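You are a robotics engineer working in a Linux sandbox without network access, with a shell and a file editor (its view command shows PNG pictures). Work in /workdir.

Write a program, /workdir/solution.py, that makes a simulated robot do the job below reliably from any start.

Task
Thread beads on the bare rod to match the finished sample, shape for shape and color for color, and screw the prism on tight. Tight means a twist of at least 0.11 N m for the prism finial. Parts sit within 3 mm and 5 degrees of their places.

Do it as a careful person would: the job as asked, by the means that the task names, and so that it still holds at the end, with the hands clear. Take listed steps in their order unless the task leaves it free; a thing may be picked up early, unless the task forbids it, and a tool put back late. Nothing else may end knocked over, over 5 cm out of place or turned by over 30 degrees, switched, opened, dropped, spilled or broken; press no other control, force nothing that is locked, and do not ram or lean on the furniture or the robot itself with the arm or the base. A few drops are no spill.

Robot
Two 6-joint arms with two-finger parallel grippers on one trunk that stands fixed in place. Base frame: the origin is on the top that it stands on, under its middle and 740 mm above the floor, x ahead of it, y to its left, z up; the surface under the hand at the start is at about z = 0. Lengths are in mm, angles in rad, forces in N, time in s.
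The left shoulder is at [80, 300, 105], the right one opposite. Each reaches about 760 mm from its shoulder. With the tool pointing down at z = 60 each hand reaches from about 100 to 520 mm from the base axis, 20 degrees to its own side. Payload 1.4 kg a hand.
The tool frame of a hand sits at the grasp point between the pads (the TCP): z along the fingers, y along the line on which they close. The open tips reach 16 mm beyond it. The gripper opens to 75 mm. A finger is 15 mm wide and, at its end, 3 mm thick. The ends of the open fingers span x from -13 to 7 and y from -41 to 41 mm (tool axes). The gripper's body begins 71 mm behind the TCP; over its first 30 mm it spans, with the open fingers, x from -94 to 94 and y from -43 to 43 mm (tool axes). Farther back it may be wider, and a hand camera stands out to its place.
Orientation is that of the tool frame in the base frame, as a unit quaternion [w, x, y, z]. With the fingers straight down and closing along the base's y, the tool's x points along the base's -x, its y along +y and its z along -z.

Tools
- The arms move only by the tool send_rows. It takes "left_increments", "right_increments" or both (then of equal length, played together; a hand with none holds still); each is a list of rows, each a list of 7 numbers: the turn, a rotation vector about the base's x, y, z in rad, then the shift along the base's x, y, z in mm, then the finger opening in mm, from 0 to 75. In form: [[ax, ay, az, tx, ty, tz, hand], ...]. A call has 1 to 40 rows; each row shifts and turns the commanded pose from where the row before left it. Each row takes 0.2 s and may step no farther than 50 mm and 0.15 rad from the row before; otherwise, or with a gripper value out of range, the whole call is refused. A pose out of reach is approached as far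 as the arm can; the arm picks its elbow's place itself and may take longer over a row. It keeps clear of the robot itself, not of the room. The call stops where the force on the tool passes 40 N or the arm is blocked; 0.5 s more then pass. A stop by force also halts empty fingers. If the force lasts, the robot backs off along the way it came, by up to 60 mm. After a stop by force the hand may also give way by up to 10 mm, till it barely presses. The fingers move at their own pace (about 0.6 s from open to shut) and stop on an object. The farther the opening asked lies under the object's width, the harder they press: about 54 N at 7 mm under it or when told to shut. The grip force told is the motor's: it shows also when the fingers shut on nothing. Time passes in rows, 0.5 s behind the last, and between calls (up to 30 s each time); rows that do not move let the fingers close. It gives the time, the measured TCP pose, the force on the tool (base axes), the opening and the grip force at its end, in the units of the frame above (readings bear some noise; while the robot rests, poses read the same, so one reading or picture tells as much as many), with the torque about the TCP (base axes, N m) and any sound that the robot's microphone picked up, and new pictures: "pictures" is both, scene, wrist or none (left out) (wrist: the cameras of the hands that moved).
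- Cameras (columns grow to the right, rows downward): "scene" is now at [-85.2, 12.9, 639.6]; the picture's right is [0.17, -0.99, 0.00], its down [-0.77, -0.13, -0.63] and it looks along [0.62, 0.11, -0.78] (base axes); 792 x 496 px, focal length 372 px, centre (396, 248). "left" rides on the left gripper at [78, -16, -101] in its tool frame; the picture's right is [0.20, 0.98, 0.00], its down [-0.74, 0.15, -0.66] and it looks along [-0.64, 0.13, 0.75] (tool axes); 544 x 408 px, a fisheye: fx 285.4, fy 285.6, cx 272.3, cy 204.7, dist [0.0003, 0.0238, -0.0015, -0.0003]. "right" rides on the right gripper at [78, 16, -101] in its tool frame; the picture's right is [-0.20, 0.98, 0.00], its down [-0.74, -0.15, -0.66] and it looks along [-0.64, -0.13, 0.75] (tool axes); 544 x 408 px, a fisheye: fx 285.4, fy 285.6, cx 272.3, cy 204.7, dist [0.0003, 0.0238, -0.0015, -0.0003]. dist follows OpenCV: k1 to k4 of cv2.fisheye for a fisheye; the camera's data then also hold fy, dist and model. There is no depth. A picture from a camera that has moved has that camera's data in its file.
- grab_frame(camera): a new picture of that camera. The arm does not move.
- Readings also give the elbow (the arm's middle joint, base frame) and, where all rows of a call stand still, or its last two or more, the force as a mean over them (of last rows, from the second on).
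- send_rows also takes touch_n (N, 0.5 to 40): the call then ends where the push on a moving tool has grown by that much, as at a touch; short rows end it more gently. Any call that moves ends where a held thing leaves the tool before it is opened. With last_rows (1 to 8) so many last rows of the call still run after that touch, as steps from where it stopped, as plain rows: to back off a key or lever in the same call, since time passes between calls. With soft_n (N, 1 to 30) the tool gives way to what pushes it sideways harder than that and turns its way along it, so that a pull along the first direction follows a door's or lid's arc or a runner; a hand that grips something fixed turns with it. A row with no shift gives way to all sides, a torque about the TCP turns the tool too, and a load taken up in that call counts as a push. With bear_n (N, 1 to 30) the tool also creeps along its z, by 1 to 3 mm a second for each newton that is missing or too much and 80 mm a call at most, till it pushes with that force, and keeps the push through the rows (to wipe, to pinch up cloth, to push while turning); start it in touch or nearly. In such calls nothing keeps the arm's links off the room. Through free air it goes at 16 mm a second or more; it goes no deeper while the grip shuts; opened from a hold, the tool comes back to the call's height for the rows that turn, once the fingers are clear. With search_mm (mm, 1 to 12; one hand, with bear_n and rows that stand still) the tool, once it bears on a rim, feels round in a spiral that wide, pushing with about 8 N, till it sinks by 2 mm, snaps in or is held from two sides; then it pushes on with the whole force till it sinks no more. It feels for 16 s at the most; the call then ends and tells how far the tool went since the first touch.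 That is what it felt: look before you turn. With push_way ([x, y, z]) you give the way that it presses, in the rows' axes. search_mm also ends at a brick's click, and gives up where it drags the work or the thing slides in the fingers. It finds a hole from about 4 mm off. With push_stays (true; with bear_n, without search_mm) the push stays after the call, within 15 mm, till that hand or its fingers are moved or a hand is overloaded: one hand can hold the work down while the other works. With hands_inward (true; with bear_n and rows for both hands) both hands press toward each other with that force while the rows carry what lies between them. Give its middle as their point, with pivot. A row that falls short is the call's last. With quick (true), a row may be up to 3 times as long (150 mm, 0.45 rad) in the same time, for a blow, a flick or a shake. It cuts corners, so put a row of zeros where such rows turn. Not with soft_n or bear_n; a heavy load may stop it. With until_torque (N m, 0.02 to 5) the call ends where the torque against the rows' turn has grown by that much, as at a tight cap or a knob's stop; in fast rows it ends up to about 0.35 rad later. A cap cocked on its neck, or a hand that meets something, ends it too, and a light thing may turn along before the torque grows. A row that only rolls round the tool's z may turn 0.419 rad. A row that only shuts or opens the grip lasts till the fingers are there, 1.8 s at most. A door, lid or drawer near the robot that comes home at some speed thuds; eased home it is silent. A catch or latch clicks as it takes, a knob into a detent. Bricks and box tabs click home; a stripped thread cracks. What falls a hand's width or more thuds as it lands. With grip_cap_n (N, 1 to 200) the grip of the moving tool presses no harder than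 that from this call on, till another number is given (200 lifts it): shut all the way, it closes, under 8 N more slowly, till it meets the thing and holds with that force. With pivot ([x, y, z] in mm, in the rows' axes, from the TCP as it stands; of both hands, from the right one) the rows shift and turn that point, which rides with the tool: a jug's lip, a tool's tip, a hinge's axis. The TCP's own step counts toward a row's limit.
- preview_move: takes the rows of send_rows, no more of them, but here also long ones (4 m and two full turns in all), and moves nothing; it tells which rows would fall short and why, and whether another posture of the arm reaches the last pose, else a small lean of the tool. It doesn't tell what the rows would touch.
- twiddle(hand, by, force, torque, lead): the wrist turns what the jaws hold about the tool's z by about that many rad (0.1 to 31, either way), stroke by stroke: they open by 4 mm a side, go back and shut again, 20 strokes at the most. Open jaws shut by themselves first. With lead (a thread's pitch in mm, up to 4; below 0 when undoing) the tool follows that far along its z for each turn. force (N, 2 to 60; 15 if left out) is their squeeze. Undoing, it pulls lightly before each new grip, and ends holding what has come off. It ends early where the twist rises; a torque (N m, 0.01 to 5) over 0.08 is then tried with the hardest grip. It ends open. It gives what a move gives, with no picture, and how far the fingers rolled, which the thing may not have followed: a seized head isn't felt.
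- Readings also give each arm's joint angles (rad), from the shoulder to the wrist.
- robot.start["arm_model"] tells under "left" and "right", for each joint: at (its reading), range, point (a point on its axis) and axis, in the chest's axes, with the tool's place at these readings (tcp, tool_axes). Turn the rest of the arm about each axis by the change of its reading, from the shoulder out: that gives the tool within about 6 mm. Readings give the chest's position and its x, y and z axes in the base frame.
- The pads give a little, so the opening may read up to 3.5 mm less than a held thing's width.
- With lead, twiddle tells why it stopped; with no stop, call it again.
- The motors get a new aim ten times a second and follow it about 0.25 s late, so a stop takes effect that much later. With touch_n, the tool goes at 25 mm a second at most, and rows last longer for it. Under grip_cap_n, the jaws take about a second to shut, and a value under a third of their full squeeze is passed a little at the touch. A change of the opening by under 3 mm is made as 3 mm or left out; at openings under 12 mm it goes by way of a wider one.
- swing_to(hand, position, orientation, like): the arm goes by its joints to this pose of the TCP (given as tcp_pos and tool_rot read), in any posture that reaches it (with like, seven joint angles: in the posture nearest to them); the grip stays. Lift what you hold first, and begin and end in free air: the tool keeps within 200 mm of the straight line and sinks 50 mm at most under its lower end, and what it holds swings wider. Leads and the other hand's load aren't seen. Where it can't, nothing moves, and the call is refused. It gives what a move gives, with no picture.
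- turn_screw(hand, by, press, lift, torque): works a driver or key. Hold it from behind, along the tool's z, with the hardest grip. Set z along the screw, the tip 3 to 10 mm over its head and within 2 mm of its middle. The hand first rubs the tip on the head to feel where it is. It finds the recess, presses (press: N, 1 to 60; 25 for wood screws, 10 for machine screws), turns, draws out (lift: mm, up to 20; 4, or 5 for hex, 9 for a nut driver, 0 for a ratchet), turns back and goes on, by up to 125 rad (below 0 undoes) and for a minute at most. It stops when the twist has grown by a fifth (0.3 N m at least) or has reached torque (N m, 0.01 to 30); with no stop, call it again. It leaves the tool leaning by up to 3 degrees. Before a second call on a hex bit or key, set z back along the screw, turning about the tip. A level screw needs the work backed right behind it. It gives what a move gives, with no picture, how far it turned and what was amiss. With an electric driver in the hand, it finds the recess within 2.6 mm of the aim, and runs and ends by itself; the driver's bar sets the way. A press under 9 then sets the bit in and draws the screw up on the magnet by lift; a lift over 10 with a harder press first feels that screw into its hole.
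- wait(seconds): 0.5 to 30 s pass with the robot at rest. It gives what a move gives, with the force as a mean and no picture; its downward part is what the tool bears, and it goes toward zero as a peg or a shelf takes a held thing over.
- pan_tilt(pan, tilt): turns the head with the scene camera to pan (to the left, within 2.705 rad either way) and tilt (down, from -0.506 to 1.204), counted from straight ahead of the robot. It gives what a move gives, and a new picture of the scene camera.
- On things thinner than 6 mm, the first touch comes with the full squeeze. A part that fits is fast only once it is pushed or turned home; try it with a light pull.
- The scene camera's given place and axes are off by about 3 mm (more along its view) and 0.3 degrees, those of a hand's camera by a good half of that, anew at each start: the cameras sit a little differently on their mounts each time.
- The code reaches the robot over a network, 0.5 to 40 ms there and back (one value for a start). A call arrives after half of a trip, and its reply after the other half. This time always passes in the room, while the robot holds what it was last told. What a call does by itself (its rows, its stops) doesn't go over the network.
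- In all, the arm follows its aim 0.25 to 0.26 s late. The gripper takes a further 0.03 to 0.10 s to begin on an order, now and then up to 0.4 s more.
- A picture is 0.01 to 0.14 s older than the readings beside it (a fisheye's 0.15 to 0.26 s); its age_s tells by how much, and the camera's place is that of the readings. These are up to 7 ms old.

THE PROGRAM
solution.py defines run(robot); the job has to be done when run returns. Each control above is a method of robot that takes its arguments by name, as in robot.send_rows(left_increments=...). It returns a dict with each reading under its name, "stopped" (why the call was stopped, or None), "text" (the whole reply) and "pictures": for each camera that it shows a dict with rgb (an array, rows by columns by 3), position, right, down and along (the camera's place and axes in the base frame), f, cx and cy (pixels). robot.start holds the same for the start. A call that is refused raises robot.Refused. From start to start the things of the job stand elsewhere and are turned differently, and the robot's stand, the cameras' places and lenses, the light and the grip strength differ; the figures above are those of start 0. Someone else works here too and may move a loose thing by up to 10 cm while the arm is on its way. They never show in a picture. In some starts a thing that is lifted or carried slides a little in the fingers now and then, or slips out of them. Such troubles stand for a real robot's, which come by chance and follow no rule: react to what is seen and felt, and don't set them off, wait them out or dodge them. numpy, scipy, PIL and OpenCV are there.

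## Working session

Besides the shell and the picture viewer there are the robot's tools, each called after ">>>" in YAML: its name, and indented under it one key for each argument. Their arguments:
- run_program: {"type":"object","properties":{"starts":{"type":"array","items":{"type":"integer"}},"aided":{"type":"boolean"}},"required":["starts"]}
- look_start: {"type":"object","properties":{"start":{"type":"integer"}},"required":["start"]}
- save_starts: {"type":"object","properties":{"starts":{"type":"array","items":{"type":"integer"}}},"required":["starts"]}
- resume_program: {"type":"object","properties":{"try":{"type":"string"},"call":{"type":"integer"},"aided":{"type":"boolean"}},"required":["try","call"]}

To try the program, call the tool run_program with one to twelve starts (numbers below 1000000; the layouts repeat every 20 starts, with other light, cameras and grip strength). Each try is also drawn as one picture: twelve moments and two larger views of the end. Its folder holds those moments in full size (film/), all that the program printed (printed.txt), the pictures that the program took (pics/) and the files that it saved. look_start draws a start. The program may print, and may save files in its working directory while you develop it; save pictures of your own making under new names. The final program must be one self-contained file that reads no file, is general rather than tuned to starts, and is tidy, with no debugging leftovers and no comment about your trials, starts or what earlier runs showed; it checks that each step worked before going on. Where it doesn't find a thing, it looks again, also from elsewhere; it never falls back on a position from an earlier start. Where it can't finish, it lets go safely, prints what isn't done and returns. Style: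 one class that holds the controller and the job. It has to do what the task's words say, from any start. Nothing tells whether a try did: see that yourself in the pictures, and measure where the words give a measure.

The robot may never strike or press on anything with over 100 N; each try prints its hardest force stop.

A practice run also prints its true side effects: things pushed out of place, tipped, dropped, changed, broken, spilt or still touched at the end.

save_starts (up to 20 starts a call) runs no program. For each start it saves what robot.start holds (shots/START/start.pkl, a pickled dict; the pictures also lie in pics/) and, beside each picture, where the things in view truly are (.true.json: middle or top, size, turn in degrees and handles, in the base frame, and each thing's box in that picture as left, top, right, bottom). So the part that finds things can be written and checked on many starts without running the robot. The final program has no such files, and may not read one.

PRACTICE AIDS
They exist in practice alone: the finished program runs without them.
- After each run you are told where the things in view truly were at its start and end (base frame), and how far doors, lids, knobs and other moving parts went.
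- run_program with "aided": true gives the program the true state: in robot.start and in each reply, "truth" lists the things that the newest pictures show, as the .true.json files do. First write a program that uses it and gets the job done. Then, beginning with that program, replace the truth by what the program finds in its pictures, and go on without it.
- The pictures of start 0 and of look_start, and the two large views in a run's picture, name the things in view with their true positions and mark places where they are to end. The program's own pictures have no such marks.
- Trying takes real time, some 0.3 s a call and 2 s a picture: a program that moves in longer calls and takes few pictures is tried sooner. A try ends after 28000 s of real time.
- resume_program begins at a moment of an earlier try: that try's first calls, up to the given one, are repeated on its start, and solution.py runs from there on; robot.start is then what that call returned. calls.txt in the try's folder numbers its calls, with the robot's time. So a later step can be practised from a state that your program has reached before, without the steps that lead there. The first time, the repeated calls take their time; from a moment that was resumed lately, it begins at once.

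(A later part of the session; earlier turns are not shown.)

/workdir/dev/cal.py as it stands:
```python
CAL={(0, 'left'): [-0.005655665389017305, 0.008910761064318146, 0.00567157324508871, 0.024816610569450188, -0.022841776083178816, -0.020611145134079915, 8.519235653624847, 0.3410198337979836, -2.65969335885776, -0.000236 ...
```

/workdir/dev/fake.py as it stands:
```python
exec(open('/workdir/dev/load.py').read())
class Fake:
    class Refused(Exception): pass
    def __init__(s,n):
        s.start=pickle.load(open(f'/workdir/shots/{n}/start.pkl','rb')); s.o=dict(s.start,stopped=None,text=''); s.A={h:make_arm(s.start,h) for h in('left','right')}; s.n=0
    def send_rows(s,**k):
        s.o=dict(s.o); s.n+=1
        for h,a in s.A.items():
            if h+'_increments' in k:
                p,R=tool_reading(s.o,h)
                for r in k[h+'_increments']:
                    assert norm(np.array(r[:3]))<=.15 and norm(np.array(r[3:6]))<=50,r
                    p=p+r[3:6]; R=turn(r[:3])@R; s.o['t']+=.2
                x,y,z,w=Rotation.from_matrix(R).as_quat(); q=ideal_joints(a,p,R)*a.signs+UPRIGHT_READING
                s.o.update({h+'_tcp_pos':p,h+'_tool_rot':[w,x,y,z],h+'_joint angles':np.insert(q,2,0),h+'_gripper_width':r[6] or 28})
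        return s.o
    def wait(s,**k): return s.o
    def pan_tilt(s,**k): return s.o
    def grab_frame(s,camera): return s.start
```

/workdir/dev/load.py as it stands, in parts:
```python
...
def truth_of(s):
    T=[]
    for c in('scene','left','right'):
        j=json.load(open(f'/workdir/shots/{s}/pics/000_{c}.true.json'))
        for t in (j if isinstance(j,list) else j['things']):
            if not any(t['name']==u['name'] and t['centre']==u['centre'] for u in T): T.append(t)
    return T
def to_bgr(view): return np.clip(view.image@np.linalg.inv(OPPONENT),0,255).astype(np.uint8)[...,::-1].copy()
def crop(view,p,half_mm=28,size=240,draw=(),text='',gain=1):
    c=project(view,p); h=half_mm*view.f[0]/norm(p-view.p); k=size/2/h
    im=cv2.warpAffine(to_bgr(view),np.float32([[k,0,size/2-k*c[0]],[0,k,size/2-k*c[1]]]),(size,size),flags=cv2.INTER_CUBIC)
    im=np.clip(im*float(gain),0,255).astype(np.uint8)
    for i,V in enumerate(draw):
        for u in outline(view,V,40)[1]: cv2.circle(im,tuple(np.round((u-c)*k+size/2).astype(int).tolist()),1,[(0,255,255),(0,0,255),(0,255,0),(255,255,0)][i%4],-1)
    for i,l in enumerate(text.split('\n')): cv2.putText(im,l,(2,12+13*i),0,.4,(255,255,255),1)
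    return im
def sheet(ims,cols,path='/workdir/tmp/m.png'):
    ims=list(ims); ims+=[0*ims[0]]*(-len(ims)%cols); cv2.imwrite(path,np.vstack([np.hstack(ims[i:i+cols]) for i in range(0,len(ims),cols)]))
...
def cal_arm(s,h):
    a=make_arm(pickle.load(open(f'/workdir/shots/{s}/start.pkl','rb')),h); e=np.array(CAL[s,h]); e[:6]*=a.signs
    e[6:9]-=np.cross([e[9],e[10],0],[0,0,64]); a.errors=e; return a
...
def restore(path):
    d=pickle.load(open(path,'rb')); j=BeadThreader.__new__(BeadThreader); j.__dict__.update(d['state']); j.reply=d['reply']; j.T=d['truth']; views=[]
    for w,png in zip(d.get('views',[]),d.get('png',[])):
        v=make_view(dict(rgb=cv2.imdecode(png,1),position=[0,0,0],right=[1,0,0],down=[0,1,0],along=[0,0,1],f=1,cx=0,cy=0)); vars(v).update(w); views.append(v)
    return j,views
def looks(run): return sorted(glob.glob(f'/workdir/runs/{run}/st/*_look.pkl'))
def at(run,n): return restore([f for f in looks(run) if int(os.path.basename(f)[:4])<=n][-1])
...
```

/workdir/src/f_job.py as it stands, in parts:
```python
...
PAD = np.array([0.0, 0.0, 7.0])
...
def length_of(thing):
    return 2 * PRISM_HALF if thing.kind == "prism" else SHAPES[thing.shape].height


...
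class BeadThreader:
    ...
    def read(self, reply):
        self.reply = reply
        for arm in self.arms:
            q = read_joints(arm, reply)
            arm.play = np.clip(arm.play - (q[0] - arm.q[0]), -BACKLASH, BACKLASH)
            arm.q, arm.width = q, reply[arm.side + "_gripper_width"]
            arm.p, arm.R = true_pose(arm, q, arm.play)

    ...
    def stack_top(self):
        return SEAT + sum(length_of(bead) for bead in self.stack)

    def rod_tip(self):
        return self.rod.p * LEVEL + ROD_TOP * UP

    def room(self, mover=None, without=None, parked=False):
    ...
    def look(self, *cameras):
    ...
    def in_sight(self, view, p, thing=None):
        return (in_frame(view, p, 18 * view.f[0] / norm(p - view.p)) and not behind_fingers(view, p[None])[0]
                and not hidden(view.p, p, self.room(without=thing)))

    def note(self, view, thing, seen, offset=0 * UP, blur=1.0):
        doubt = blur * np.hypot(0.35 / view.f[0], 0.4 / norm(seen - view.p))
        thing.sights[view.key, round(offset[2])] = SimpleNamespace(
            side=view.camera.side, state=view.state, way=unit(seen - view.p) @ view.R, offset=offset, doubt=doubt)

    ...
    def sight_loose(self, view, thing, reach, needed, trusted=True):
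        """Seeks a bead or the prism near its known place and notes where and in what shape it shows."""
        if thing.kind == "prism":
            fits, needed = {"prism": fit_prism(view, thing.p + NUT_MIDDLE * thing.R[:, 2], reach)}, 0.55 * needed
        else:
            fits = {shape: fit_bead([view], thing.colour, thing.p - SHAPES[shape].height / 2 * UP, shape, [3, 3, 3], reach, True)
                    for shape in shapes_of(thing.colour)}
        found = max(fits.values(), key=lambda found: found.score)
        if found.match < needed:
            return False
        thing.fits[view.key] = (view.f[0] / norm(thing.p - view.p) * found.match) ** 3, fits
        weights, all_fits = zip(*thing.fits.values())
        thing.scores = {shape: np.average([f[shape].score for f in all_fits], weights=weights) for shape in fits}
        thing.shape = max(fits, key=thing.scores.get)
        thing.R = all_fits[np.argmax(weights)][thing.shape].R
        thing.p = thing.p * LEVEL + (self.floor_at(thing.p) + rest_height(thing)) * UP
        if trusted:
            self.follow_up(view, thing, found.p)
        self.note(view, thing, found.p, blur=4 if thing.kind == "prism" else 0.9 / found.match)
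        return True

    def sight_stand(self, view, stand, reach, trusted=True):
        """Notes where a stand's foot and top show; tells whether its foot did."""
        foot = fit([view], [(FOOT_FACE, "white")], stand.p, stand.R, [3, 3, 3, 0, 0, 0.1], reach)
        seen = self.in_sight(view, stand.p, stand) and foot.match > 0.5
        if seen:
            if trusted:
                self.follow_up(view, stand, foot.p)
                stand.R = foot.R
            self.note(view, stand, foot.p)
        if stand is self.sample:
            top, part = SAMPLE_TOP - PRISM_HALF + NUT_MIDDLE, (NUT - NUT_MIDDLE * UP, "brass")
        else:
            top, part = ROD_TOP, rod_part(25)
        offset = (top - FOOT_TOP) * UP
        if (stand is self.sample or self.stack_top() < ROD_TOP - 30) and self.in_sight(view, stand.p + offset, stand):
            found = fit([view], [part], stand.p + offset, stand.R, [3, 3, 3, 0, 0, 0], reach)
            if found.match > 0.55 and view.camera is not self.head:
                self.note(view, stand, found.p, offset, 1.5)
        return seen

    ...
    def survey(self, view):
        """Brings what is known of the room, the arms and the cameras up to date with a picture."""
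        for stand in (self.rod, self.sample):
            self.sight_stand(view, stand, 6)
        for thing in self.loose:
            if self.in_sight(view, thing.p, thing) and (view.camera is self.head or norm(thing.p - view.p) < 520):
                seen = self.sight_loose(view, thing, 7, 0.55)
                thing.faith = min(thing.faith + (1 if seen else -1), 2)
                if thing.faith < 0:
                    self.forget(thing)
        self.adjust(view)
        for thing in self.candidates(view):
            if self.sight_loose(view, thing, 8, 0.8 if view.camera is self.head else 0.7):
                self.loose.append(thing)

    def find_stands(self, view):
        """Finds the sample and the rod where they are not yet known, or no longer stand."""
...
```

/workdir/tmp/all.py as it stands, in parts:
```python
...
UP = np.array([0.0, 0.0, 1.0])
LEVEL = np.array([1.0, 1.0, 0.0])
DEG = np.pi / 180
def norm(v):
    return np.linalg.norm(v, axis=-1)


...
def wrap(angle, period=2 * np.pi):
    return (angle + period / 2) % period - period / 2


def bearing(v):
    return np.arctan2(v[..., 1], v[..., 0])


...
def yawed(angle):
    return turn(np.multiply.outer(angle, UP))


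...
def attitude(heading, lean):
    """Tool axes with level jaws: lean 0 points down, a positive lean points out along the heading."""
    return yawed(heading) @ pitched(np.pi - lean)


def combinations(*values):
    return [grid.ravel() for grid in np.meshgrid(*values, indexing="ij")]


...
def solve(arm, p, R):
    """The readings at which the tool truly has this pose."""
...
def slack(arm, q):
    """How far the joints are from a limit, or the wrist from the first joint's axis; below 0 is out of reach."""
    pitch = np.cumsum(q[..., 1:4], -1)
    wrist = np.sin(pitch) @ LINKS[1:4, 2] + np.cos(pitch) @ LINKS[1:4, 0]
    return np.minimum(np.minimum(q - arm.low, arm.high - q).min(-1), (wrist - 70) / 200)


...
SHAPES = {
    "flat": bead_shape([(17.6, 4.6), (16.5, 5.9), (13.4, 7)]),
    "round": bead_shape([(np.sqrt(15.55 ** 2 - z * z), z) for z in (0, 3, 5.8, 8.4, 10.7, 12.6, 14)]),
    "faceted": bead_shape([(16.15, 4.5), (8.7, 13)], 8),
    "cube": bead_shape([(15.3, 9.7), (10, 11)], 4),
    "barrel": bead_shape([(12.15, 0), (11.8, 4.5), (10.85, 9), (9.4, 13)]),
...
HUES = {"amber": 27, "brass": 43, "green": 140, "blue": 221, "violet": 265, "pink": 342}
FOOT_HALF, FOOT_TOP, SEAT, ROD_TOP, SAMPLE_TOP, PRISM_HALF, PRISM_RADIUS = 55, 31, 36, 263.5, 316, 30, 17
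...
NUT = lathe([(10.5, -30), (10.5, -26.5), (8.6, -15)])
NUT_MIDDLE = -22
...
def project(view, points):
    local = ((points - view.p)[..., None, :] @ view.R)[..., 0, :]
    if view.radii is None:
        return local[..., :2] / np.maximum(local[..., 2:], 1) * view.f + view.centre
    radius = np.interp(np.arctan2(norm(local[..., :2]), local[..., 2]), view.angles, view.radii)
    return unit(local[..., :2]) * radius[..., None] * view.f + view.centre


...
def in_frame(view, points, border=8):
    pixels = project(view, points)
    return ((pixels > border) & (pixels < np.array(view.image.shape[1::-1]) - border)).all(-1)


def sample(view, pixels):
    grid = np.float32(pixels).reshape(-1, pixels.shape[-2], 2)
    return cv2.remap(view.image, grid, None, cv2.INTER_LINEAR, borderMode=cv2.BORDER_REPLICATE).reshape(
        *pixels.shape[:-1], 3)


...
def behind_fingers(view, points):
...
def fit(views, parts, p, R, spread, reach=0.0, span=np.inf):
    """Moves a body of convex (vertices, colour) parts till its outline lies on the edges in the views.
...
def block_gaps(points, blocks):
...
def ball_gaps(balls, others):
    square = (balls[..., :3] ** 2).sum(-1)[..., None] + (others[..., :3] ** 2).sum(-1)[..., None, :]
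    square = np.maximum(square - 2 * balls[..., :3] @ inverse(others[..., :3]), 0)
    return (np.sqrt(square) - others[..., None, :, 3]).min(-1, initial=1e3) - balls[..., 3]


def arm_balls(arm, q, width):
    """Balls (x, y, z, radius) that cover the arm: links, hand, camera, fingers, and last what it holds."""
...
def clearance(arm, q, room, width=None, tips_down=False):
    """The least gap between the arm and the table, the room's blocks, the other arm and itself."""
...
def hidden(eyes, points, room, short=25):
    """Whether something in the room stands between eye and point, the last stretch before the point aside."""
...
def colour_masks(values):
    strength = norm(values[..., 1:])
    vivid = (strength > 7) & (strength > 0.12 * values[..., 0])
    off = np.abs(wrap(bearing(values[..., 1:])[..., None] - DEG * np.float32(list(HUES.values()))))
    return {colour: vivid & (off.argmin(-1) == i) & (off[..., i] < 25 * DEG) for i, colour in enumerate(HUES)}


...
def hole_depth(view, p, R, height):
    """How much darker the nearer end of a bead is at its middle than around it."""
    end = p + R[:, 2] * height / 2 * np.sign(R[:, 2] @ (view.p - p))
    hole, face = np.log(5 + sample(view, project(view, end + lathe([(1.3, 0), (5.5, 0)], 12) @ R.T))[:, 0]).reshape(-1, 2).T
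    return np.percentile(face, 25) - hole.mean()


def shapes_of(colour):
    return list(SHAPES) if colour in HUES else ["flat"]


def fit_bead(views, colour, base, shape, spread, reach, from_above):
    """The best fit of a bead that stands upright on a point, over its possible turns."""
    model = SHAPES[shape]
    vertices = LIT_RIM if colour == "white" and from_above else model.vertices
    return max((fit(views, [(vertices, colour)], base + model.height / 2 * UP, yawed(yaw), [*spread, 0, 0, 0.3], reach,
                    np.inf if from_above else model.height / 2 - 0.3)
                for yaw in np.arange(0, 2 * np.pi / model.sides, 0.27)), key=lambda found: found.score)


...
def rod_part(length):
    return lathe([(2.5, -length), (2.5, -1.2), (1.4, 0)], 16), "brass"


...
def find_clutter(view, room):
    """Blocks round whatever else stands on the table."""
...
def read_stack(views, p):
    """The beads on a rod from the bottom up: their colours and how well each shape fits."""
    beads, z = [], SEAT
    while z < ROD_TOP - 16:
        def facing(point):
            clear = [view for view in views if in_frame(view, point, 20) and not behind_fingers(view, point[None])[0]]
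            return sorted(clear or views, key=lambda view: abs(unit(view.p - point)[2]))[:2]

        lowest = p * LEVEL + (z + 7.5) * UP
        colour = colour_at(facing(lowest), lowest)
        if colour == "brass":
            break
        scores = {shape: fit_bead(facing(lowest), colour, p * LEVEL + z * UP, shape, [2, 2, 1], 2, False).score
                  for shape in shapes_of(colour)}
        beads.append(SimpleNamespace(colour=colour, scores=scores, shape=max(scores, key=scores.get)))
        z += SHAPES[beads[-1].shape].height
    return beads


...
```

```bash
cd /workdir && cat runs/016_start0/out.txt runs/016_start13/out.txt
```

```text
[7] t=17 survey scene eye [-89.  -0. 633.] n=15 res [0. 0. 0.] med 0.00 loose 13 former 0
[10] t=24 survey left eye [ 67. 188. 244.] n=14 res [0.3 0.3 0.2] med 0.13 loose 13 former 0
[13] t=32 survey left eye [438. 224. 152.] n=9 res [0.8 0.5 0.4] med 0.31 loose 13 former 0
[16] t=39 survey left eye [224. 264. 267.] n=9 res [1.  0.3 0.3] med 0.23 loose 13 former 0
[19] t=44 survey left eye [231. 100. 312.] n=10 res [0.4 0.4 0.3] med 0.17 loose 13 former 0
[22] t=51 survey left eye [191. 248. 319.] n=12 res [0.3 0.3 0.2] med 0.14 loose 14 former 0
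[25] t=57 survey left eye [107. 212. 342.] n=7 res [0.4 0.3 0.3] med 0.27 loose 15 former 0
[28] t=60 survey left eye [198. 229. 340.] n=5 res [0.3 0.2 0.2] med 0.16 loose 15 former 0
[31] t=64 survey left eye [182. 190. 319.] n=8 res [0.3 0.3 0.2] med 0.19 loose 15 former 0
[34] t=69 survey left eye [441. 218. 102.] n=0 res [] med 0.00 loose 15 former 0
[37] t=74 survey left eye [490. 251. 207.] n=0 res [] med 0.00 loose 15 former 0
[40] t=80 survey scene eye [-90.  -1. 633.] n=16 res [0.7 0.3 0.3] med 0.16 loose 15 former 0
[43] t=89 survey right eye [ 335. -206.  174.] n=13 res [0.7 0.7 0.4] med 0.19 loose 15 former 0
[46] t=96 survey right eye [ 79. -75. 293.] n=14 res [0.8 0.5 0.3] med 0.19 loose 15 former 0
[49] t=102 survey right eye [ 145. -244.  245.] n=11 res [0.4 0.4 0.3] med 0.21 loose 15 former 0
[52] t=108 survey right eye [ 278. -113.  239.] n=9 res [0.4 0.3 0.2] med 0.16 loose 15 former 0
[55] t=114 survey right eye [ 215. -184.  301.] n=11 res [0.4 0.4 0.4] med 0.24 loose 15 former 0
[58] t=118 survey right eye [ 136. -166.  357.] n=6 res [0.5 0.4 0.4] med 0.25 loose 15 former 0
[61] t=122 survey right eye [ 225. -123.  337.] n=7 res [1.3 1.1 0.4] med 0.28 loose 15 former 0
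[64] t=126 survey right eye [ 225. -209.  341.] n=4 res [0.6 0.6 0.5] med 0.56 loose 15 former 0
[67] t=131 survey right eye [409. -12. 101.] n=0 res [] med 0.00 loose 15 former 0
[70] t=135 survey right eye [411. -10. 202.] n=0 res [] med 0.00 loose 15 former 0
[73] t=142 survey scene eye [-90.   0. 632.] n=17 res [0.7 0.4 0.3] med 0.17 loose 15 former 0
pattern [('black', 'flat', 0.51), ('violet', 'round', 0.05), ('white', 'flat', 0.28), ('blue', 'faceted', 0.33), ('amber', 'cube', 0.33), ('green', 'barrel', 0.42), ('white', 'flat', 0.29), ('pink', 'round', 0.27), ('blue', 'cube', 0.36), ('violet', 'faceted', 0.2)]
loose [('white', 'flat', [361.0, 399.0], 2), ('white', 'flat', [226.0, -189.0], 2), ('black', 'flat', [379.0, 87.0], 2), ('amber', 'cube', [312.0, 328.0], 2), ('amber', 'barrel', [272.0, 191.0], 2), ('brass', 'prism', [145.0, 20.0], 2), ('green', 'barrel', [412.0, 12.0], 2), ('green', 'round', [353.0, -67.0], 2), ('blue', 'cube', [408.0, 186.0], 2), ('blue', 'faceted', [333.0, 194.0], 2), ('violet', 'faceted', [473.0, -89.0], 2), ('violet', 'round', [119.0, 88.0], 2), ('pink', 'round', [304.0, -186.0], 2), ('amber', 'round', [259.0, -352.0], 1), ('amber', 'round', [189.0, -387.0], 2)]
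calls 73 real 94 cpu 31
[7] t=17 survey scene eye [-89.  -0. 633.] n=14 res [0. 0. 0.] med 0.00 loose 12 former 0
[10] t=24 survey left eye [227. 205. 272.] n=13 res [1.  0.8 0.2] med 0.13 loose 12 former 0
[13] t=30 survey left eye [418. 310. 228.] n=13 res [0.4 0.3 0.3] med 0.19 loose 12 former 0
[16] t=35 survey left eye [329. 296. 247.] n=10 res [0.2 0.2 0.2] med 0.15 loose 12 former 0
[19] t=42 survey left eye [-21. 109. 201.] n=14 res [1.4 0.6 0.5] med 0.22 loose 13 former 0
[22] t=47 survey left eye [181.  83. 315.] n=9 res [0.8 0.3 0.2] med 0.18 loose 13 former 0
[25] t=52 survey left eye [183.  14. 330.] n=3 res [0.6 0.5 0.3] med 0.50 loose 13 former 0
[28] t=56 survey left eye [161. 133. 367.] n=7 res [0.4 0.3 0.3] med 0.20 loose 15 former 0
[31] t=60 survey left eye [257. 131. 341.] n=5 res [0.6 0.2 0.2] med 0.18 loose 15 former 0
[34] t=65 survey left eye [555. 227. 102.] n=2 res [0.3 0.1] med 0.22 loose 15 former 0
[37] t=70 survey left eye [444.  68. 205.] n=0 res [] med 0.00 loose 15 former 0
[40] t=77 survey scene eye [-91.  -0. 634.] n=15 res [1.  0.4 0.3] med 0.22 loose 14 former 0
[43] t=85 survey right eye [ 158. -301.  273.] n=14 res [0.6 0.4 0.3] med 0.16 loose 15 former 0
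[46] t=92 survey right eye [142. 152. 189.] n=10 res [0.5 0.5 0.3] med 0.22 loose 15 former 0
[49] t=98 survey right eye [  21. -164.  220.] n=13 res [1.5 0.4 0.3] med 0.19 loose 15 former 0
[52] t=105 survey right eye [ 305. -336.  235.] n=15 res [1.2 0.5 0.5] med 0.31 loose 15 former 0
[55] t=111 survey right eye [238.  32. 303.] n=5 res [0.7 0.2 0.2] med 0.19 loose 15 former 0
[58] t=118 survey right eye [186. -88. 339.] n=6 res [0.8 0.5 0.4] med 0.28 loose 15 former 0
[61] t=123 survey right eye [ 328. -156.  325.] n=3 res [1.1 0.9 0.2] med 0.88 loose 15 former 0
[64] t=128 survey right eye [157. -19. 318.] n=2 res [0.6 0.6] med 0.63 loose 15 former 0
[67] t=134 survey right eye [468. -15. 105.] n=0 res [] med 0.00 loose 15 former 0
[70] t=138 survey right eye [474. -46. 209.] n=0 res [] med 0.00 loose 15 former 0
[73] t=145 survey scene eye [-91.  -0. 635.] n=16 res [1.1 0.5 0.3] med 0.21 loose 15 former 0
pattern [('black', 'flat', 0.39), ('violet', 'round', 0.18), ('white', 'flat', 0.31), ('blue', 'faceted', 0.18), ('amber', 'cube', 0.2), ('green', 'barrel', 0.36), ('white', 'flat', 0.27), ('pink', 'faceted', 0.1), ('blue', 'cube', 0.37), ('violet', 'faceted', 0.13)]
loose [('white', 'flat', [361.0, 210.0], 2), ('white', 'flat', [202.0, -131.0], 2), ('black', 'flat', [182.0, 51.0], 2), ('amber', 'cube', [465.0, 145.0], 2), ('amber', 'barrel', [320.0, 139.0], 2), ('brass', 'prism', [127.0, -164.0], 2), ('green', 'round', [401.0, -118.0], 2), ('green', 'barrel', [242.0, -38.0], 2), ('blue', 'faceted', [472.0, 83.0], 2), ('violet', 'faceted', [537.0, -73.0], 2), ('violet', 'round', [232.0, 133.0], 2), ('pink', 'round', [116.0, -14.0], 2), ('amber', 'barrel', [238.0, -438.0], 1), ('amber', 'round', [308.0, -402.0], 2), ('blue', 'cube', [132.0, 197.0], 0)]
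calls 73 real 95 cpu 29
```

```bash
cd /workdir && cat > tmp/v1.py <<'E'
exec(open('dev/load.py').read())
ims=[]
for run in('016_start0','016_start13'):
    for n in(34,37,67,70):
        j,(v,)=at(run,n); ims.append(to_bgr(v))
sheet(ims,4)
E
python3 tmp/v1.py
```

```text
(no output)
```

View /workdir/tmp/m.png

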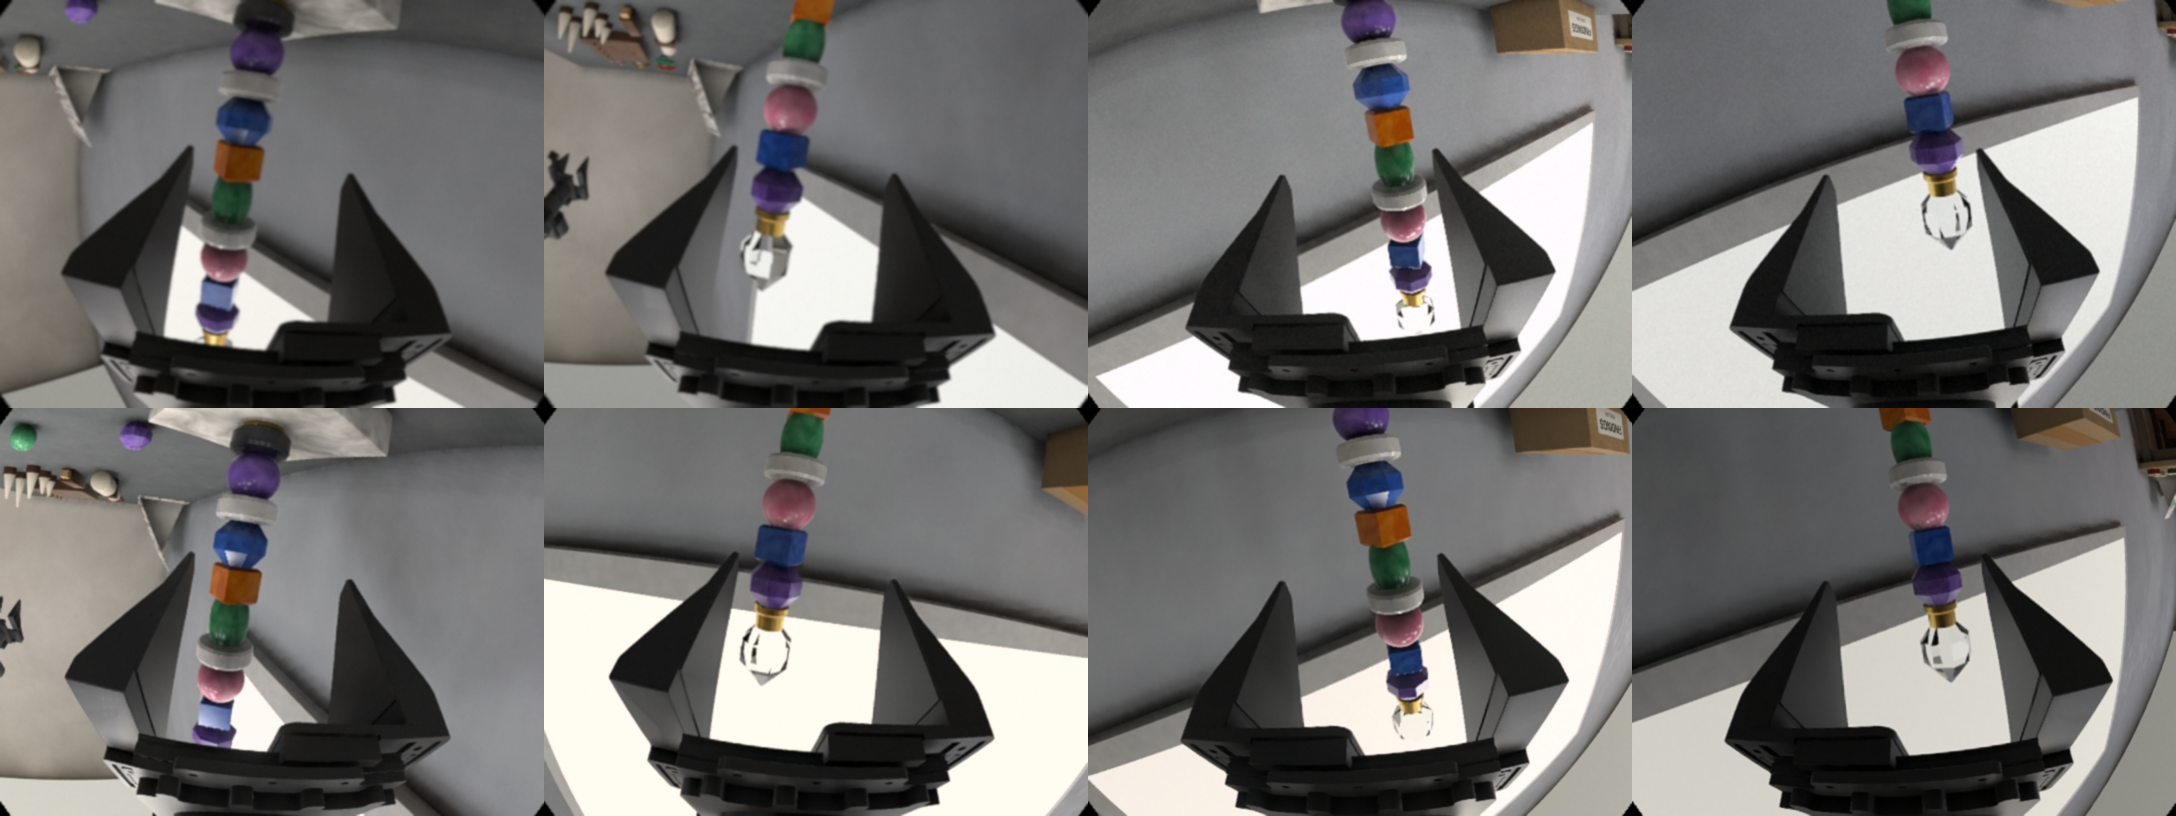

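```bash
cd /workdir && cat > tmp/v1.py <<'E'
exec(open('dev/load.py').read())
ims=[]
for run in('016_start0','016_start13'):
    for n in(37,70):
        j,(v,)=at(run,n); s=j.sample
        top=SAMPLE_TOP-PRISM_HALF+NUT_MIDDLE; p=s.p*LEVEL+top*UP; V=NUT-NUT_MIDDLE*UP
        f=fit([v],[(V,'brass')],p,s.R,[3,3,3,0,0,0],6)
        print(run,n,j.in_sight(v,p,s),in_frame(v,p),behind_fingers(v,p[None]),hidden(v.p,p,j.room(without=s)),f.match,f.p-p,f.swell)
        ims.append(crop(v,p,30,300,[V+p,V+f.p]))
        b=s.p*LEVEL+(SEAT+14+28+14+26+22+26+14)*UP
        for sh in('round','faceted'):
            f=fit_bead([v],'pink',b,sh,[2,2,1],2,False); print('  ',sh,f.match,f.score,f.swell,f.p-b)
            ims.append(crop(v,b+14*UP,25,300,[SHAPES[sh].vertices+b+SHAPES[sh].height/2*UP,SHAPES[sh].vertices@f.R.T+f.p]))
sheet(ims,6)
E
python3 tmp/v1.py
```

```text
016_start0 37 True True [False] False 0.41297147962609737 [ 0.15 -4.21  2.8 ] -0.9394519038826695
   round 0.9113320532394904 0.7880513879104046 0.410601072107461 [-2.01  0.84 14.15]
   faceted 0.7138720463984477 0.47254789095731337 0.6970014111244441 [-1.87  1.48 14.33]
016_start0 70 True True [False] False 0.47223901570095883 [1.56 1.2  2.01] -0.535936802256362
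   round 0.8691734427758658 0.7217743414235296 0.6328226439550777 [-2.   -1.36 14.05]
   faceted 0.5953610660232799 0.36990685758147873 0.8715986201802545 [-2.18 -2.03 13.9 ]
016_start13 37 True True [False] False 0.4592433245266613 [0.8  1.02 1.5 ] -0.2473137812714773
   round 0.9155263199668464 0.8200654826240134 0.5049111598203837 [-1.74  1.41 14.68]
   faceted 0.6452970537060547 0.4179579096995274 0.7355718892311589 [-2.22  1.03 14.64]
016_start13 70 True True [False] False 0.3648250854351212 [2.4  3.49 0.38] -0.929087117519685
   round 0.9193378421660622 0.8160307172897548 0.44665052559757656 [-2.64 -0.38 12.04]
   faceted 0.6531208345946131 0.4197632498596692 0.6310640187660755 [-2.41 -0.71 12.16]
```

View /workdir/tmp/m.png

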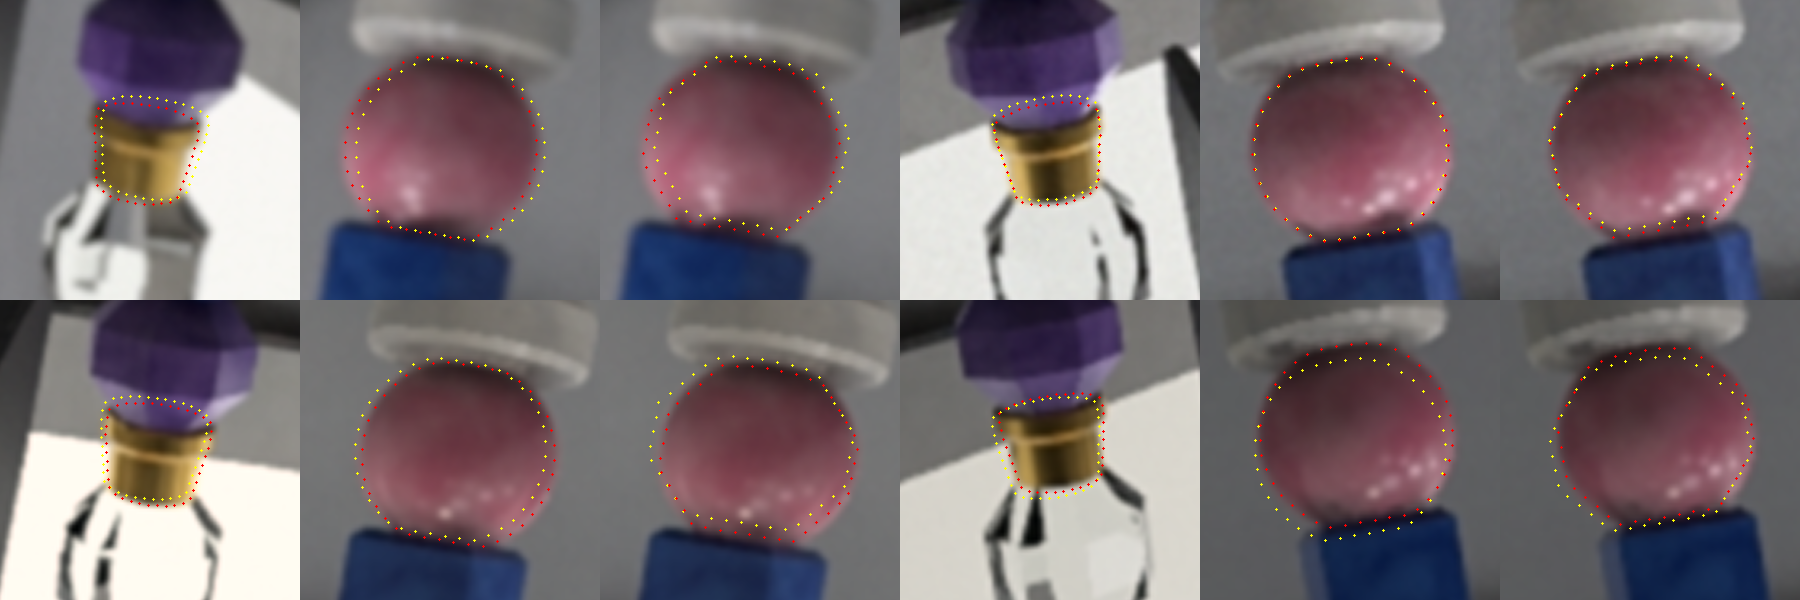

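```bash
cd /workdir && cat > tmp/v1.py <<'E'
exec(open('dev/load.py').read())
ims=[]
for run in('016_start0','016_start13'):
    J,_=restore(glob.glob(f'runs/{run}/st/*mark.pkl')[0])
    V={}
    for f in looks(run):
        j,(v,)=restore(f); V[v.key]=v
    for t in J.loose:
        print(t.colour,t.shape,round(t.scores[t.shape],2),[(round(f[t.shape].match,2),round(hole_depth(V[k],f[t.shape].p,f[t.shape].R,length_of(t)),2)) for k,(w,f) in t.fits.items()][:12].__repr__().replace('np.float64','').replace('np.float32','').replace('(','').replace(')',''))
        if t.colour=='amber':
            for k,(w,f) in list(t.fits.items())[:4]:
                g=f[t.shape]; ims.append(crop(V[k],g.p,30,200,[SHAPES[t.shape].vertices@g.R.T+g.p],f'{g.match:.2f} {sample(V[k],project(V[k],g.p+np.zeros((1,3))))[0].round()}'))
sheet(ims,8)
E
python3 tmp/v1.py
```

```text
white flat 0.94 [0.99, 0.27, 0.99, -0.35, 0.98, 0.3, 0.98, -0.1, 0.99, -0.09, 0.99, 0.0, 0.99, 0.01, 0.99, 0.0]
white flat 0.92 [0.99, 0.44, 0.97, -0.14, 0.95, -0.0, 0.98, 0.02, 0.99, 0.04, 0.99, 0.18]
black flat 0.84 [0.98, 0.48, 0.98, -0.12, 0.95, 0.07, 0.97, -0.08, 0.9, 0.97, 0.97, 0.52, 0.97, 0.33, 0.98, 0.27, 0.97, -0.0, 0.93, 0.18, 0.93, 0.92, 0.97, 0.8]
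amber cube 0.82 [0.94, 0.39, 0.95, -0.02, 0.92, 0.55, 0.94, -0.03, 0.97, -0.04, 0.99, 0.03, 0.94, 0.22]
amber barrel 0.82 [0.99, 0.46, 0.96, -0.14, 0.93, -0.16, 0.97, 0.94, 0.9, -0.01, 0.98, 0.01, 0.98, 0.08, 0.98, 0.48, 0.74, 0.36, 0.97, 0.37, 0.62, 0.24]
brass prism 0.44 [0.38, -0.62, 0.74, -0.5, 0.35, -0.05, 0.33, -0.02]
green barrel 0.86 [0.99, 0.3, 0.97, -0.02, 0.97, 0.01, 0.97, -0.11, 0.97, 0.26, 0.98, 0.14, 0.97, 0.03, 0.98, 0.15, 0.98, 0.16, 0.89, -0.13, 0.98, 0.16, 0.97, 0.1]
green round 0.88 [0.99, 0.5, 0.97, -0.07, 0.96, -0.02, 0.98, -0.02, 0.99, 0.44, 0.98, 0.18, 0.99, 0.15, 0.99, 0.26, 0.91, -0.19, 0.98, 0.17, 0.94, 0.16, 0.99, 1.25]
blue cube 0.81 [0.91, 0.26, 0.97, -0.07, 0.93, 0.02, 0.78, 0.52, 0.96, 0.26, 0.96, -0.04, 0.96, 0.03, 0.97, 0.03, 0.95, 0.27, 0.97, 0.44]
blue faceted 0.75 [0.96, 0.45, 0.91, -0.12, 0.9, 0.04, 0.9, 0.88, 0.83, -0.03, 0.96, -0.07, 0.85, 0.12, 0.9, 0.3, 0.95, 0.21, 0.95, 0.41]
violet faceted 0.79 [0.98, 0.2, 0.83, -0.13, 0.83, -0.01, 0.91, 0.13, 0.98, 0.02, 0.98, 0.02, 0.92, -0.1, 0.95, 0.1, 0.89, -0.0, 0.93, 0.61, 0.95, 0.36]
violet round 0.88 [1.0, 0.88, 0.94, -0.06, 0.99, 0.46, 0.87, -0.01, 0.95, 0.65]
pink round 0.86 [0.96, -0.12, 0.91, -0.1, 0.63, -0.19, 0.98, -0.09, 0.98, -0.06, 1.0, 0.38, 0.98, 0.26, 0.94, 0.51]
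amber round 0.51 [0.71, -0.04, 0.67, -0.03]
amber round 0.54 [0.74, -0.04, 0.67, -0.04]
white flat 0.88 [0.98, 0.58, 0.95, -0.15, 0.99, 0.26, 0.96, 0.7, 0.97, 0.0, 0.98, 0.01, 0.85, -0.25, 0.99, 0.6]
white flat 0.89 [0.95, 0.83, 0.99, -0.29, 0.97, -0.01, 0.98, 0.13, 0.99, 0.09, 0.97, 0.65, 0.95, 0.79, 0.97, 0.89]
black flat 0.83 [0.97, 1.55, 0.93, -0.09, 0.98, -0.21, 0.96, 0.16, 0.94, 0.72, 0.97, -0.03, 0.92, 0.48, 0.97, 0.07, 0.98, 1.3]
amber cube 0.85 [1.0, 0.42, 0.95, -0.11, 0.95, -0.1, 0.97, 0.41, 0.98, 0.42, 0.98, 0.6, 0.96, 0.0, 0.95, -0.26, 0.93, -0.02, 0.88, 0.16, 0.93, 0.48]
amber barrel 0.9 [0.99, 0.66, 0.97, -0.18, 0.99, -0.01, 0.96, 0.18, 0.99, 0.93, 0.97, -0.17, 0.98, -0.52, 0.97, -0.15, 0.98, 0.1]
brass prism 0.42 [0.62, -0.09, 0.46, -0.01, 0.5, 0.04, 0.6, 0.78, 0.57, -0.03]
green round 0.88 [0.99, 0.41, 0.65, -0.2, 0.97, 0.0, 0.99, -0.02, 0.97, -0.03, 0.99, 0.59, 0.99, 0.26, 0.99, 0.4, 0.86, -0.02, 0.91, -0.01, 0.96, -0.02, 0.95, -0.07]
green barrel 0.9 [0.99, 0.88, 0.99, -0.11, 0.99, -0.01, 0.99, 0.01, 0.98, 0.18, 0.94, -0.03, 0.98, -0.25, 0.94, 0.28, 0.95, 0.53, 0.96, 1.44]
blue faceted 0.79 [0.97, 0.21, 0.97, -0.41, 0.96, -0.01, 0.91, 0.27, 0.85, -0.1, 0.93, 0.41, 0.92, 0.42, 0.94, -0.0, 0.84, -0.09, 0.61, -0.05, 0.91, 0.05]
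violet faceted 0.76 [0.99, 0.29, 0.95, -0.11, 0.9, 0.0, 0.93, -0.05, 0.86, -0.12, 0.93, 0.28, 0.8, -0.01, 0.94, -0.03, 0.88, -0.18, 0.85, -0.03, 0.85, 0.4, 0.97, 0.37]
violet round 0.94 [0.99, 0.79, 0.98, 0.01, 0.96, 0.65, 1.0, 1.14, 0.93, -0.02, 0.92, -0.08, 0.93, 0.01, 0.99, 1.36]
pink round 0.9 [0.98, -0.53, 0.91, -0.01, 0.93, -0.13, 0.99, 0.51, 0.99, 0.94, 0.96, -0.54, 0.95, 0.64]
amber barrel 0.52 [0.79, -0.04, 0.26, -0.06]
amber round 0.55 [0.73, -0.04, 0.7, -0.06, 0.65, -0.1]
blue cube 0.91 [0.98, -0.13, 0.99, 0.01, 0.95, 0.02]
```

View /workdir/tmp/m.png

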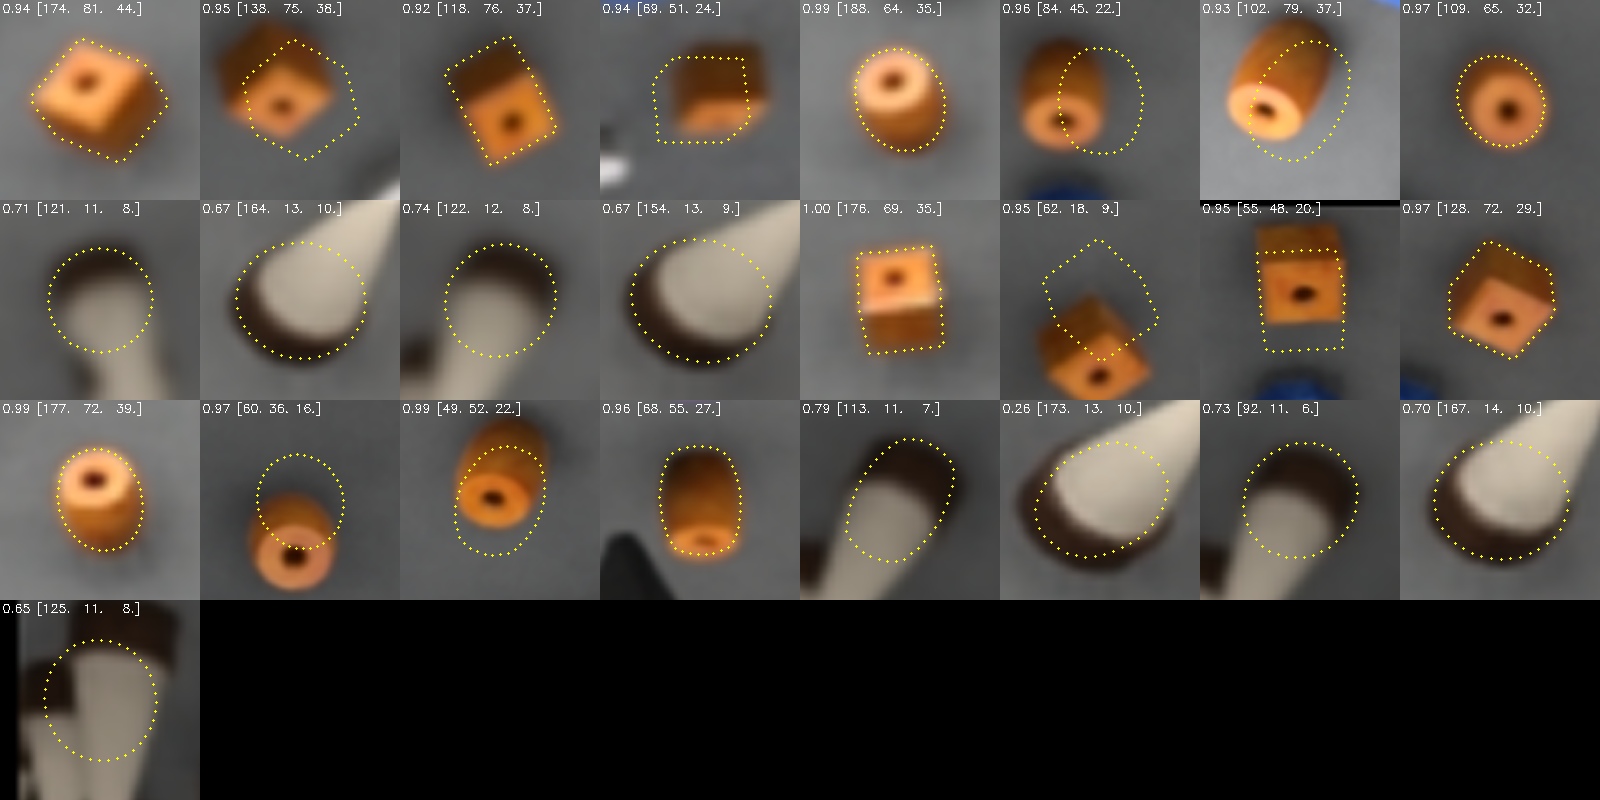

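```bash
cd /workdir && cat > dev/ed.py <<'E'
def ed(f,*pairs):
    f='/workdir/src/'+[x for x in __import__('os').listdir('/workdir/src') if x.startswith(f)][0] if '/' not in f else f
    s=open(f).read()
    for a,b in zip(pairs[::2],pairs[1::2]):
        assert s.count(a)==1,(s.count(a),a)
        s=s.replace(a,b)
    open(f,'w').write(s)
E
python3 - <<'E'
exec(open('dev/ed.py').read())
ed('d_','''    vivid = (strength > 7) & (strength > 0.12 * values[..., 0])
''','''    saturation = (strength > 7) * strength / (values[..., 0] + 1)
''','''    return {colour: vivid & (off.argmin(-1) == i) & (off[..., i] < 25 * DEG) for i, colour in enumerate(HUES)}
''','''    return {colour: (saturation > (0.12 if colour == "pink" else 0.18)) & (off.argmin(-1) == i) & (off[..., i] < 25 * DEG)
            for i, colour in enumerate(HUES)}
''','''        scores = {shape: fit_bead(facing(lowest), colour, p * LEVEL + z * UP, shape, [2, 2, 1], 2, False).score
                  for shape in shapes_of(colour)}
''','''        scores = {shape: np.mean([fit_bead(view, colour, p * LEVEL + z * UP, shape, 3, False).score for view in facing(lowest)])
                  for shape in shapes_of(colour)}
''','def fit_bead(views, colour, base, shape, spread, reach, from_above):','def fit_bead(view, colour, base, shape, reach, from_above):',
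'fit(views, [(vertices, colour)], base + model.height / 2 * UP, yawed(yaw), [*spread, 0, 0, 0.3], reach,','fit([view], [(vertices, colour)], base + model.height / 2 * UP, yawed(yaw), [3, 3, 3, 0, 0, 0.3], reach,')
ed('f_','fit_bead([view], thing.colour, thing.p - SHAPES[shape].height / 2 * UP, shape, [3, 3, 3], reach, True)','fit_bead(view, thing.colour, thing.p - SHAPES[shape].height / 2 * UP, shape, reach, True)',
'''        if stand is self.sample:
            top, part = SAMPLE_TOP - PRISM_HALF + NUT_MIDDLE, (NUT - NUT_MIDDLE * UP, "brass")
        else:
            top, part = ROD_TOP, rod_part(25)
        offset = (top - FOOT_TOP) * UP
        if (stand is self.sample or self.stack_top() < ROD_TOP - 30) and self.in_sight(view, stand.p + offset, stand):
            found = fit([view], [part], stand.p + offset, stand.R, [3, 3, 3, 0, 0, 0], reach)
            if found.match > 0.55 and view.camera is not self.head:
                self.note(view, stand, found.p, offset, 1.5)
''','''        bare = stand is self.rod and self.stack_top() < ROD_TOP - 30
        if bare and view.camera is not self.head and self.in_sight(view, self.rod_tip(), stand):
            tip = fit([view], [rod_part(25)], self.rod_tip(), stand.R, [3, 3, 3, 0, 0, 0], reach)
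            if tip.match > 0.55:
                self.note(view, stand, tip.p, self.rod_tip() - stand.p, 1.5)
''','''"""Notes where a stand's foot and top show; tells whether its foot did."""''','''"""Notes where a stand's foot and its bare tip show; tells whether its foot did."""''',
'0.8 if view.camera is self.head else 0.7','0.82')
E
cat > tmp/v2.py <<'E'
exec(open('dev/load.py').read())
for s in range(20):
    T=truth_of(s); f=[t for t in T if 'foot' in t['name']]
    if f: c=np.array(f[0]['centre']); print(s,c[:2],round(norm(c[:2]-[60,300])),round(norm(c[:2]-[60,-300])),end=' | ')
print()
for (s,h) in CAL:
    a=cal_arm(s,h); print(s,h,a.low,a.high) if s==0 else 0
    for L in(42,46,49):
        out=[]
        for z in (240,285,295,310):
            r=np.arange(200,600,2.); p=a.base+np.c_[r,0*r,z+0*r]; q=solve(a,p,attitude(0*r,L*DEG+0*r)); ok=slack(a,q)>0
            out.append((int(r[ok].min()),int(r[ok].max())) if ok.any() else None)
        if s in(0,1): print('  ',L,out,q[145])
E
python3 tmp/v2.py
```

```text
0 [257.  44.] 323 396 | 1 [320.   7.] 392 402 | 2 [345. -16.] 426 402 | 3 [148. -76.] 386 241 | 4 [ 290. -175.] 528 262 | 5 [ 378. -172.] 569 343 | 6 [267.  48.] 326 405 | 7 [356.  71.] 374 475 | 8 [373.  61.] 394 478 | 9 [330.  19.] 390 418 | 10 [323. 370.] 272 720 | 11 [304.  40.] 357 418 | 12 [ 217. -109.] 438 247 | 13 [347.   4.] 412 418 | 14 [303.  72.] 333 444 | 15 [332.  10.] 398 412 | 16 [310. -33.] 416 366 | 17 [468. -30.] 525 489 | 18 [284.   7.] 369 380 | 19 [305. -22.] 405 371 | 
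0 left [-1.9  -1.    0.45 -1.5  -1.35 -2.02] [1.9  2.   2.7  1.5  1.35 2.02]
   42 [(200, 532), (200, 488), (200, 476), (200, 456)] [-0.01  0.68  0.23  1.46 -0.02 -0.02]
   46 [(200, 556), (200, 512), (200, 500), (200, 484)] [-0.01  0.67  0.23  1.4  -0.02 -0.02]
   49 [(200, 572), (200, 530), (200, 520), (200, 502)] [-0.01  0.46  0.66  1.13 -0.02 -0.02]
0 right [-1.9  -1.    0.45 -1.5  -1.35 -2.02] [1.9  2.   2.7  1.5  1.35 2.02]
   42 [(200, 530), (200, 482), (200, 470), (200, 450)] [ 0.01  1.16 -0.72  1.95  0.02 -0.03]
   46 [(200, 552), (200, 508), (200, 496), (200, 478)] [ 0.01  1.17 -0.77  1.92  0.02 -0.03]
   49 [(200, 570), (200, 526), (200, 516), (200, 498)] [ 0.01  0.5   0.6   1.17  0.02 -0.03]
   42 [(200, 532), (200, 488), (200, 476), (200, 456)] [-0.    0.66  0.24  1.43 -0.04 -0.13]
   46 [(200, 556), (200, 512), (200, 500), (200, 484)] [-0.    0.65  0.24  1.37 -0.04 -0.13]
   49 [(200, 572), (200, 530), (200, 520), (200, 502)] [-0.    0.41  0.72  1.08 -0.04 -0.13]
   42 [(200, 532), (200, 488), (200, 476), (200, 456)] [ 0.    0.67  0.24  1.46 -0.01 -0.1 ]
   46 [(200, 556), (200, 512), (200, 500), (200, 484)] [ 0.    0.66  0.24  1.4  -0.01 -0.1 ]
   49 [(200, 572), (200, 530), (200, 520), (200, 502)] [ 0.    0.45  0.66  1.13 -0.01 -0.1 ]
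```

```bash
cd /workdir && cat > tmp/v2.py <<'E'
exec(open('dev/fake.py').read())
for s in (13,19):
    f=Fake(s); j=BeadThreader(f); v,=j.look(j.head); j.find_stands(v); j.survey(v); j.clutter=find_clutter(v,j.room())
    t=[t for t in truth_of(s) if 'cube lapis' in t['name']][0]; c=np.array(t['centre']); j.loose=[x for x in j.loose if norm(x.p-c)>25]
    print(s,c,t['yaw'],np.array(j.clutter).round()[:, [0,1,3,4]].tolist())
    for a in j.arms[:1]:
        h,l=combinations(t['yaw']*DEG+(np.arange(4)+.5)*np.pi/2,np.array([-30,-15,0,15,30])*DEG); R=attitude(h,l); p=c-R@PAD; p[:,2]=17
        q=solve(a,p,R); room=j.room(a,parked=True); B=arm_balls(a,q,39)
        for i in range(len(h)):
            if slack(a,q[i])>0: print(round(wrap(h[i]-bearing(c-a.base))/DEG),round(l[i]/DEG),q[i],slack(a,q[i]).round(2),clearance(a,q[i],room,39,True).round(),(block_gaps(B[i,2:],room.blocks)-B[i,2:,3]).min().round(),ball_gaps(B[i,11:],B[i,:6]).min().round())
E
python3 tmp/v2.py
```

```text
13 [136. 197.  11.] 31.0 [[403.0, -414.0, 15.0, 21.0], [133.0, 198.0, 12.0, 9.0]]
130 0 [-0.61 -0.65  2.68  1.1  -0.   -1.93] 0.02 -37.0 -7.0 -27.0
-50 -30 [-1.37  0.18  2.31  1.13 -0.22  0.39] 0.37 -1.0 -1.0 13.0
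-50 -15 [-1.29 -0.09  2.43  1.02 -0.13  0.51] 0.27 -2.0 -1.0 8.0
-50 0 [-1.15 -0.37  2.55  0.95  0.    0.67] 0.15 -10.0 -4.0 0.0
-50 15 [-0.92 -0.61  2.65  0.92  0.21  0.88] 0.05 -15.0 -7.0 -5.0
40 -30 [-0.59  0.22  2.27  1.15  0.17 -0.31] 0.34 -2.0 -2.0 36.0
40 -15 [-0.66 -0.06  2.4   1.03  0.11 -0.4 ] 0.3 -2.0 -2.0 28.0
40 0 [-0.76 -0.34  2.54  0.94 -0.   -0.52] 0.16 -6.0 -6.0 16.0
40 15 [-0.95 -0.62  2.66  0.89 -0.17 -0.69] 0.04 -6.0 -6.0 6.0
19 [148. 225.  11.] 130.0 [[413.0, -413.0, 15.0, 24.0], [163.0, 234.0, 12.0, 9.0]]
-55 -30 [-1.2   0.13  2.37  1.12 -0.23  0.4 ] 0.33 -7.0 -7.0 6.0
-55 -15 [-1.11 -0.15  2.49  1.03 -0.14  0.53] 0.21 -7.0 -7.0 3.0
-55 0 [-0.95 -0.43  2.59  0.98  0.    0.7 ] 0.11 -13.0 -13.0 -2.0
-55 15 [-0.69 -0.67  2.67  0.98  0.22  0.95] 0.03 -20.0 -16.0 -10.0
35 -30 [-0.38  0.19  2.3   1.15  0.15 -0.26] 0.34 -11.0 -11.0 25.0
35 -15 [-0.44 -0.09  2.44  1.04  0.09 -0.34] 0.26 -15.0 -15.0 15.0
35 0 [-0.54 -0.39  2.57  0.96 -0.   -0.45] 0.13 -14.0 -14.0 4.0
35 15 [-0.72 -0.7   2.68  0.93 -0.16 -0.61] 0.02 -15.0 -13.0 -5.0
125 0 [-0.33 -0.7   2.7   1.13 -0.   -1.81] 0.0 -42.0 -16.0 -32.0
```

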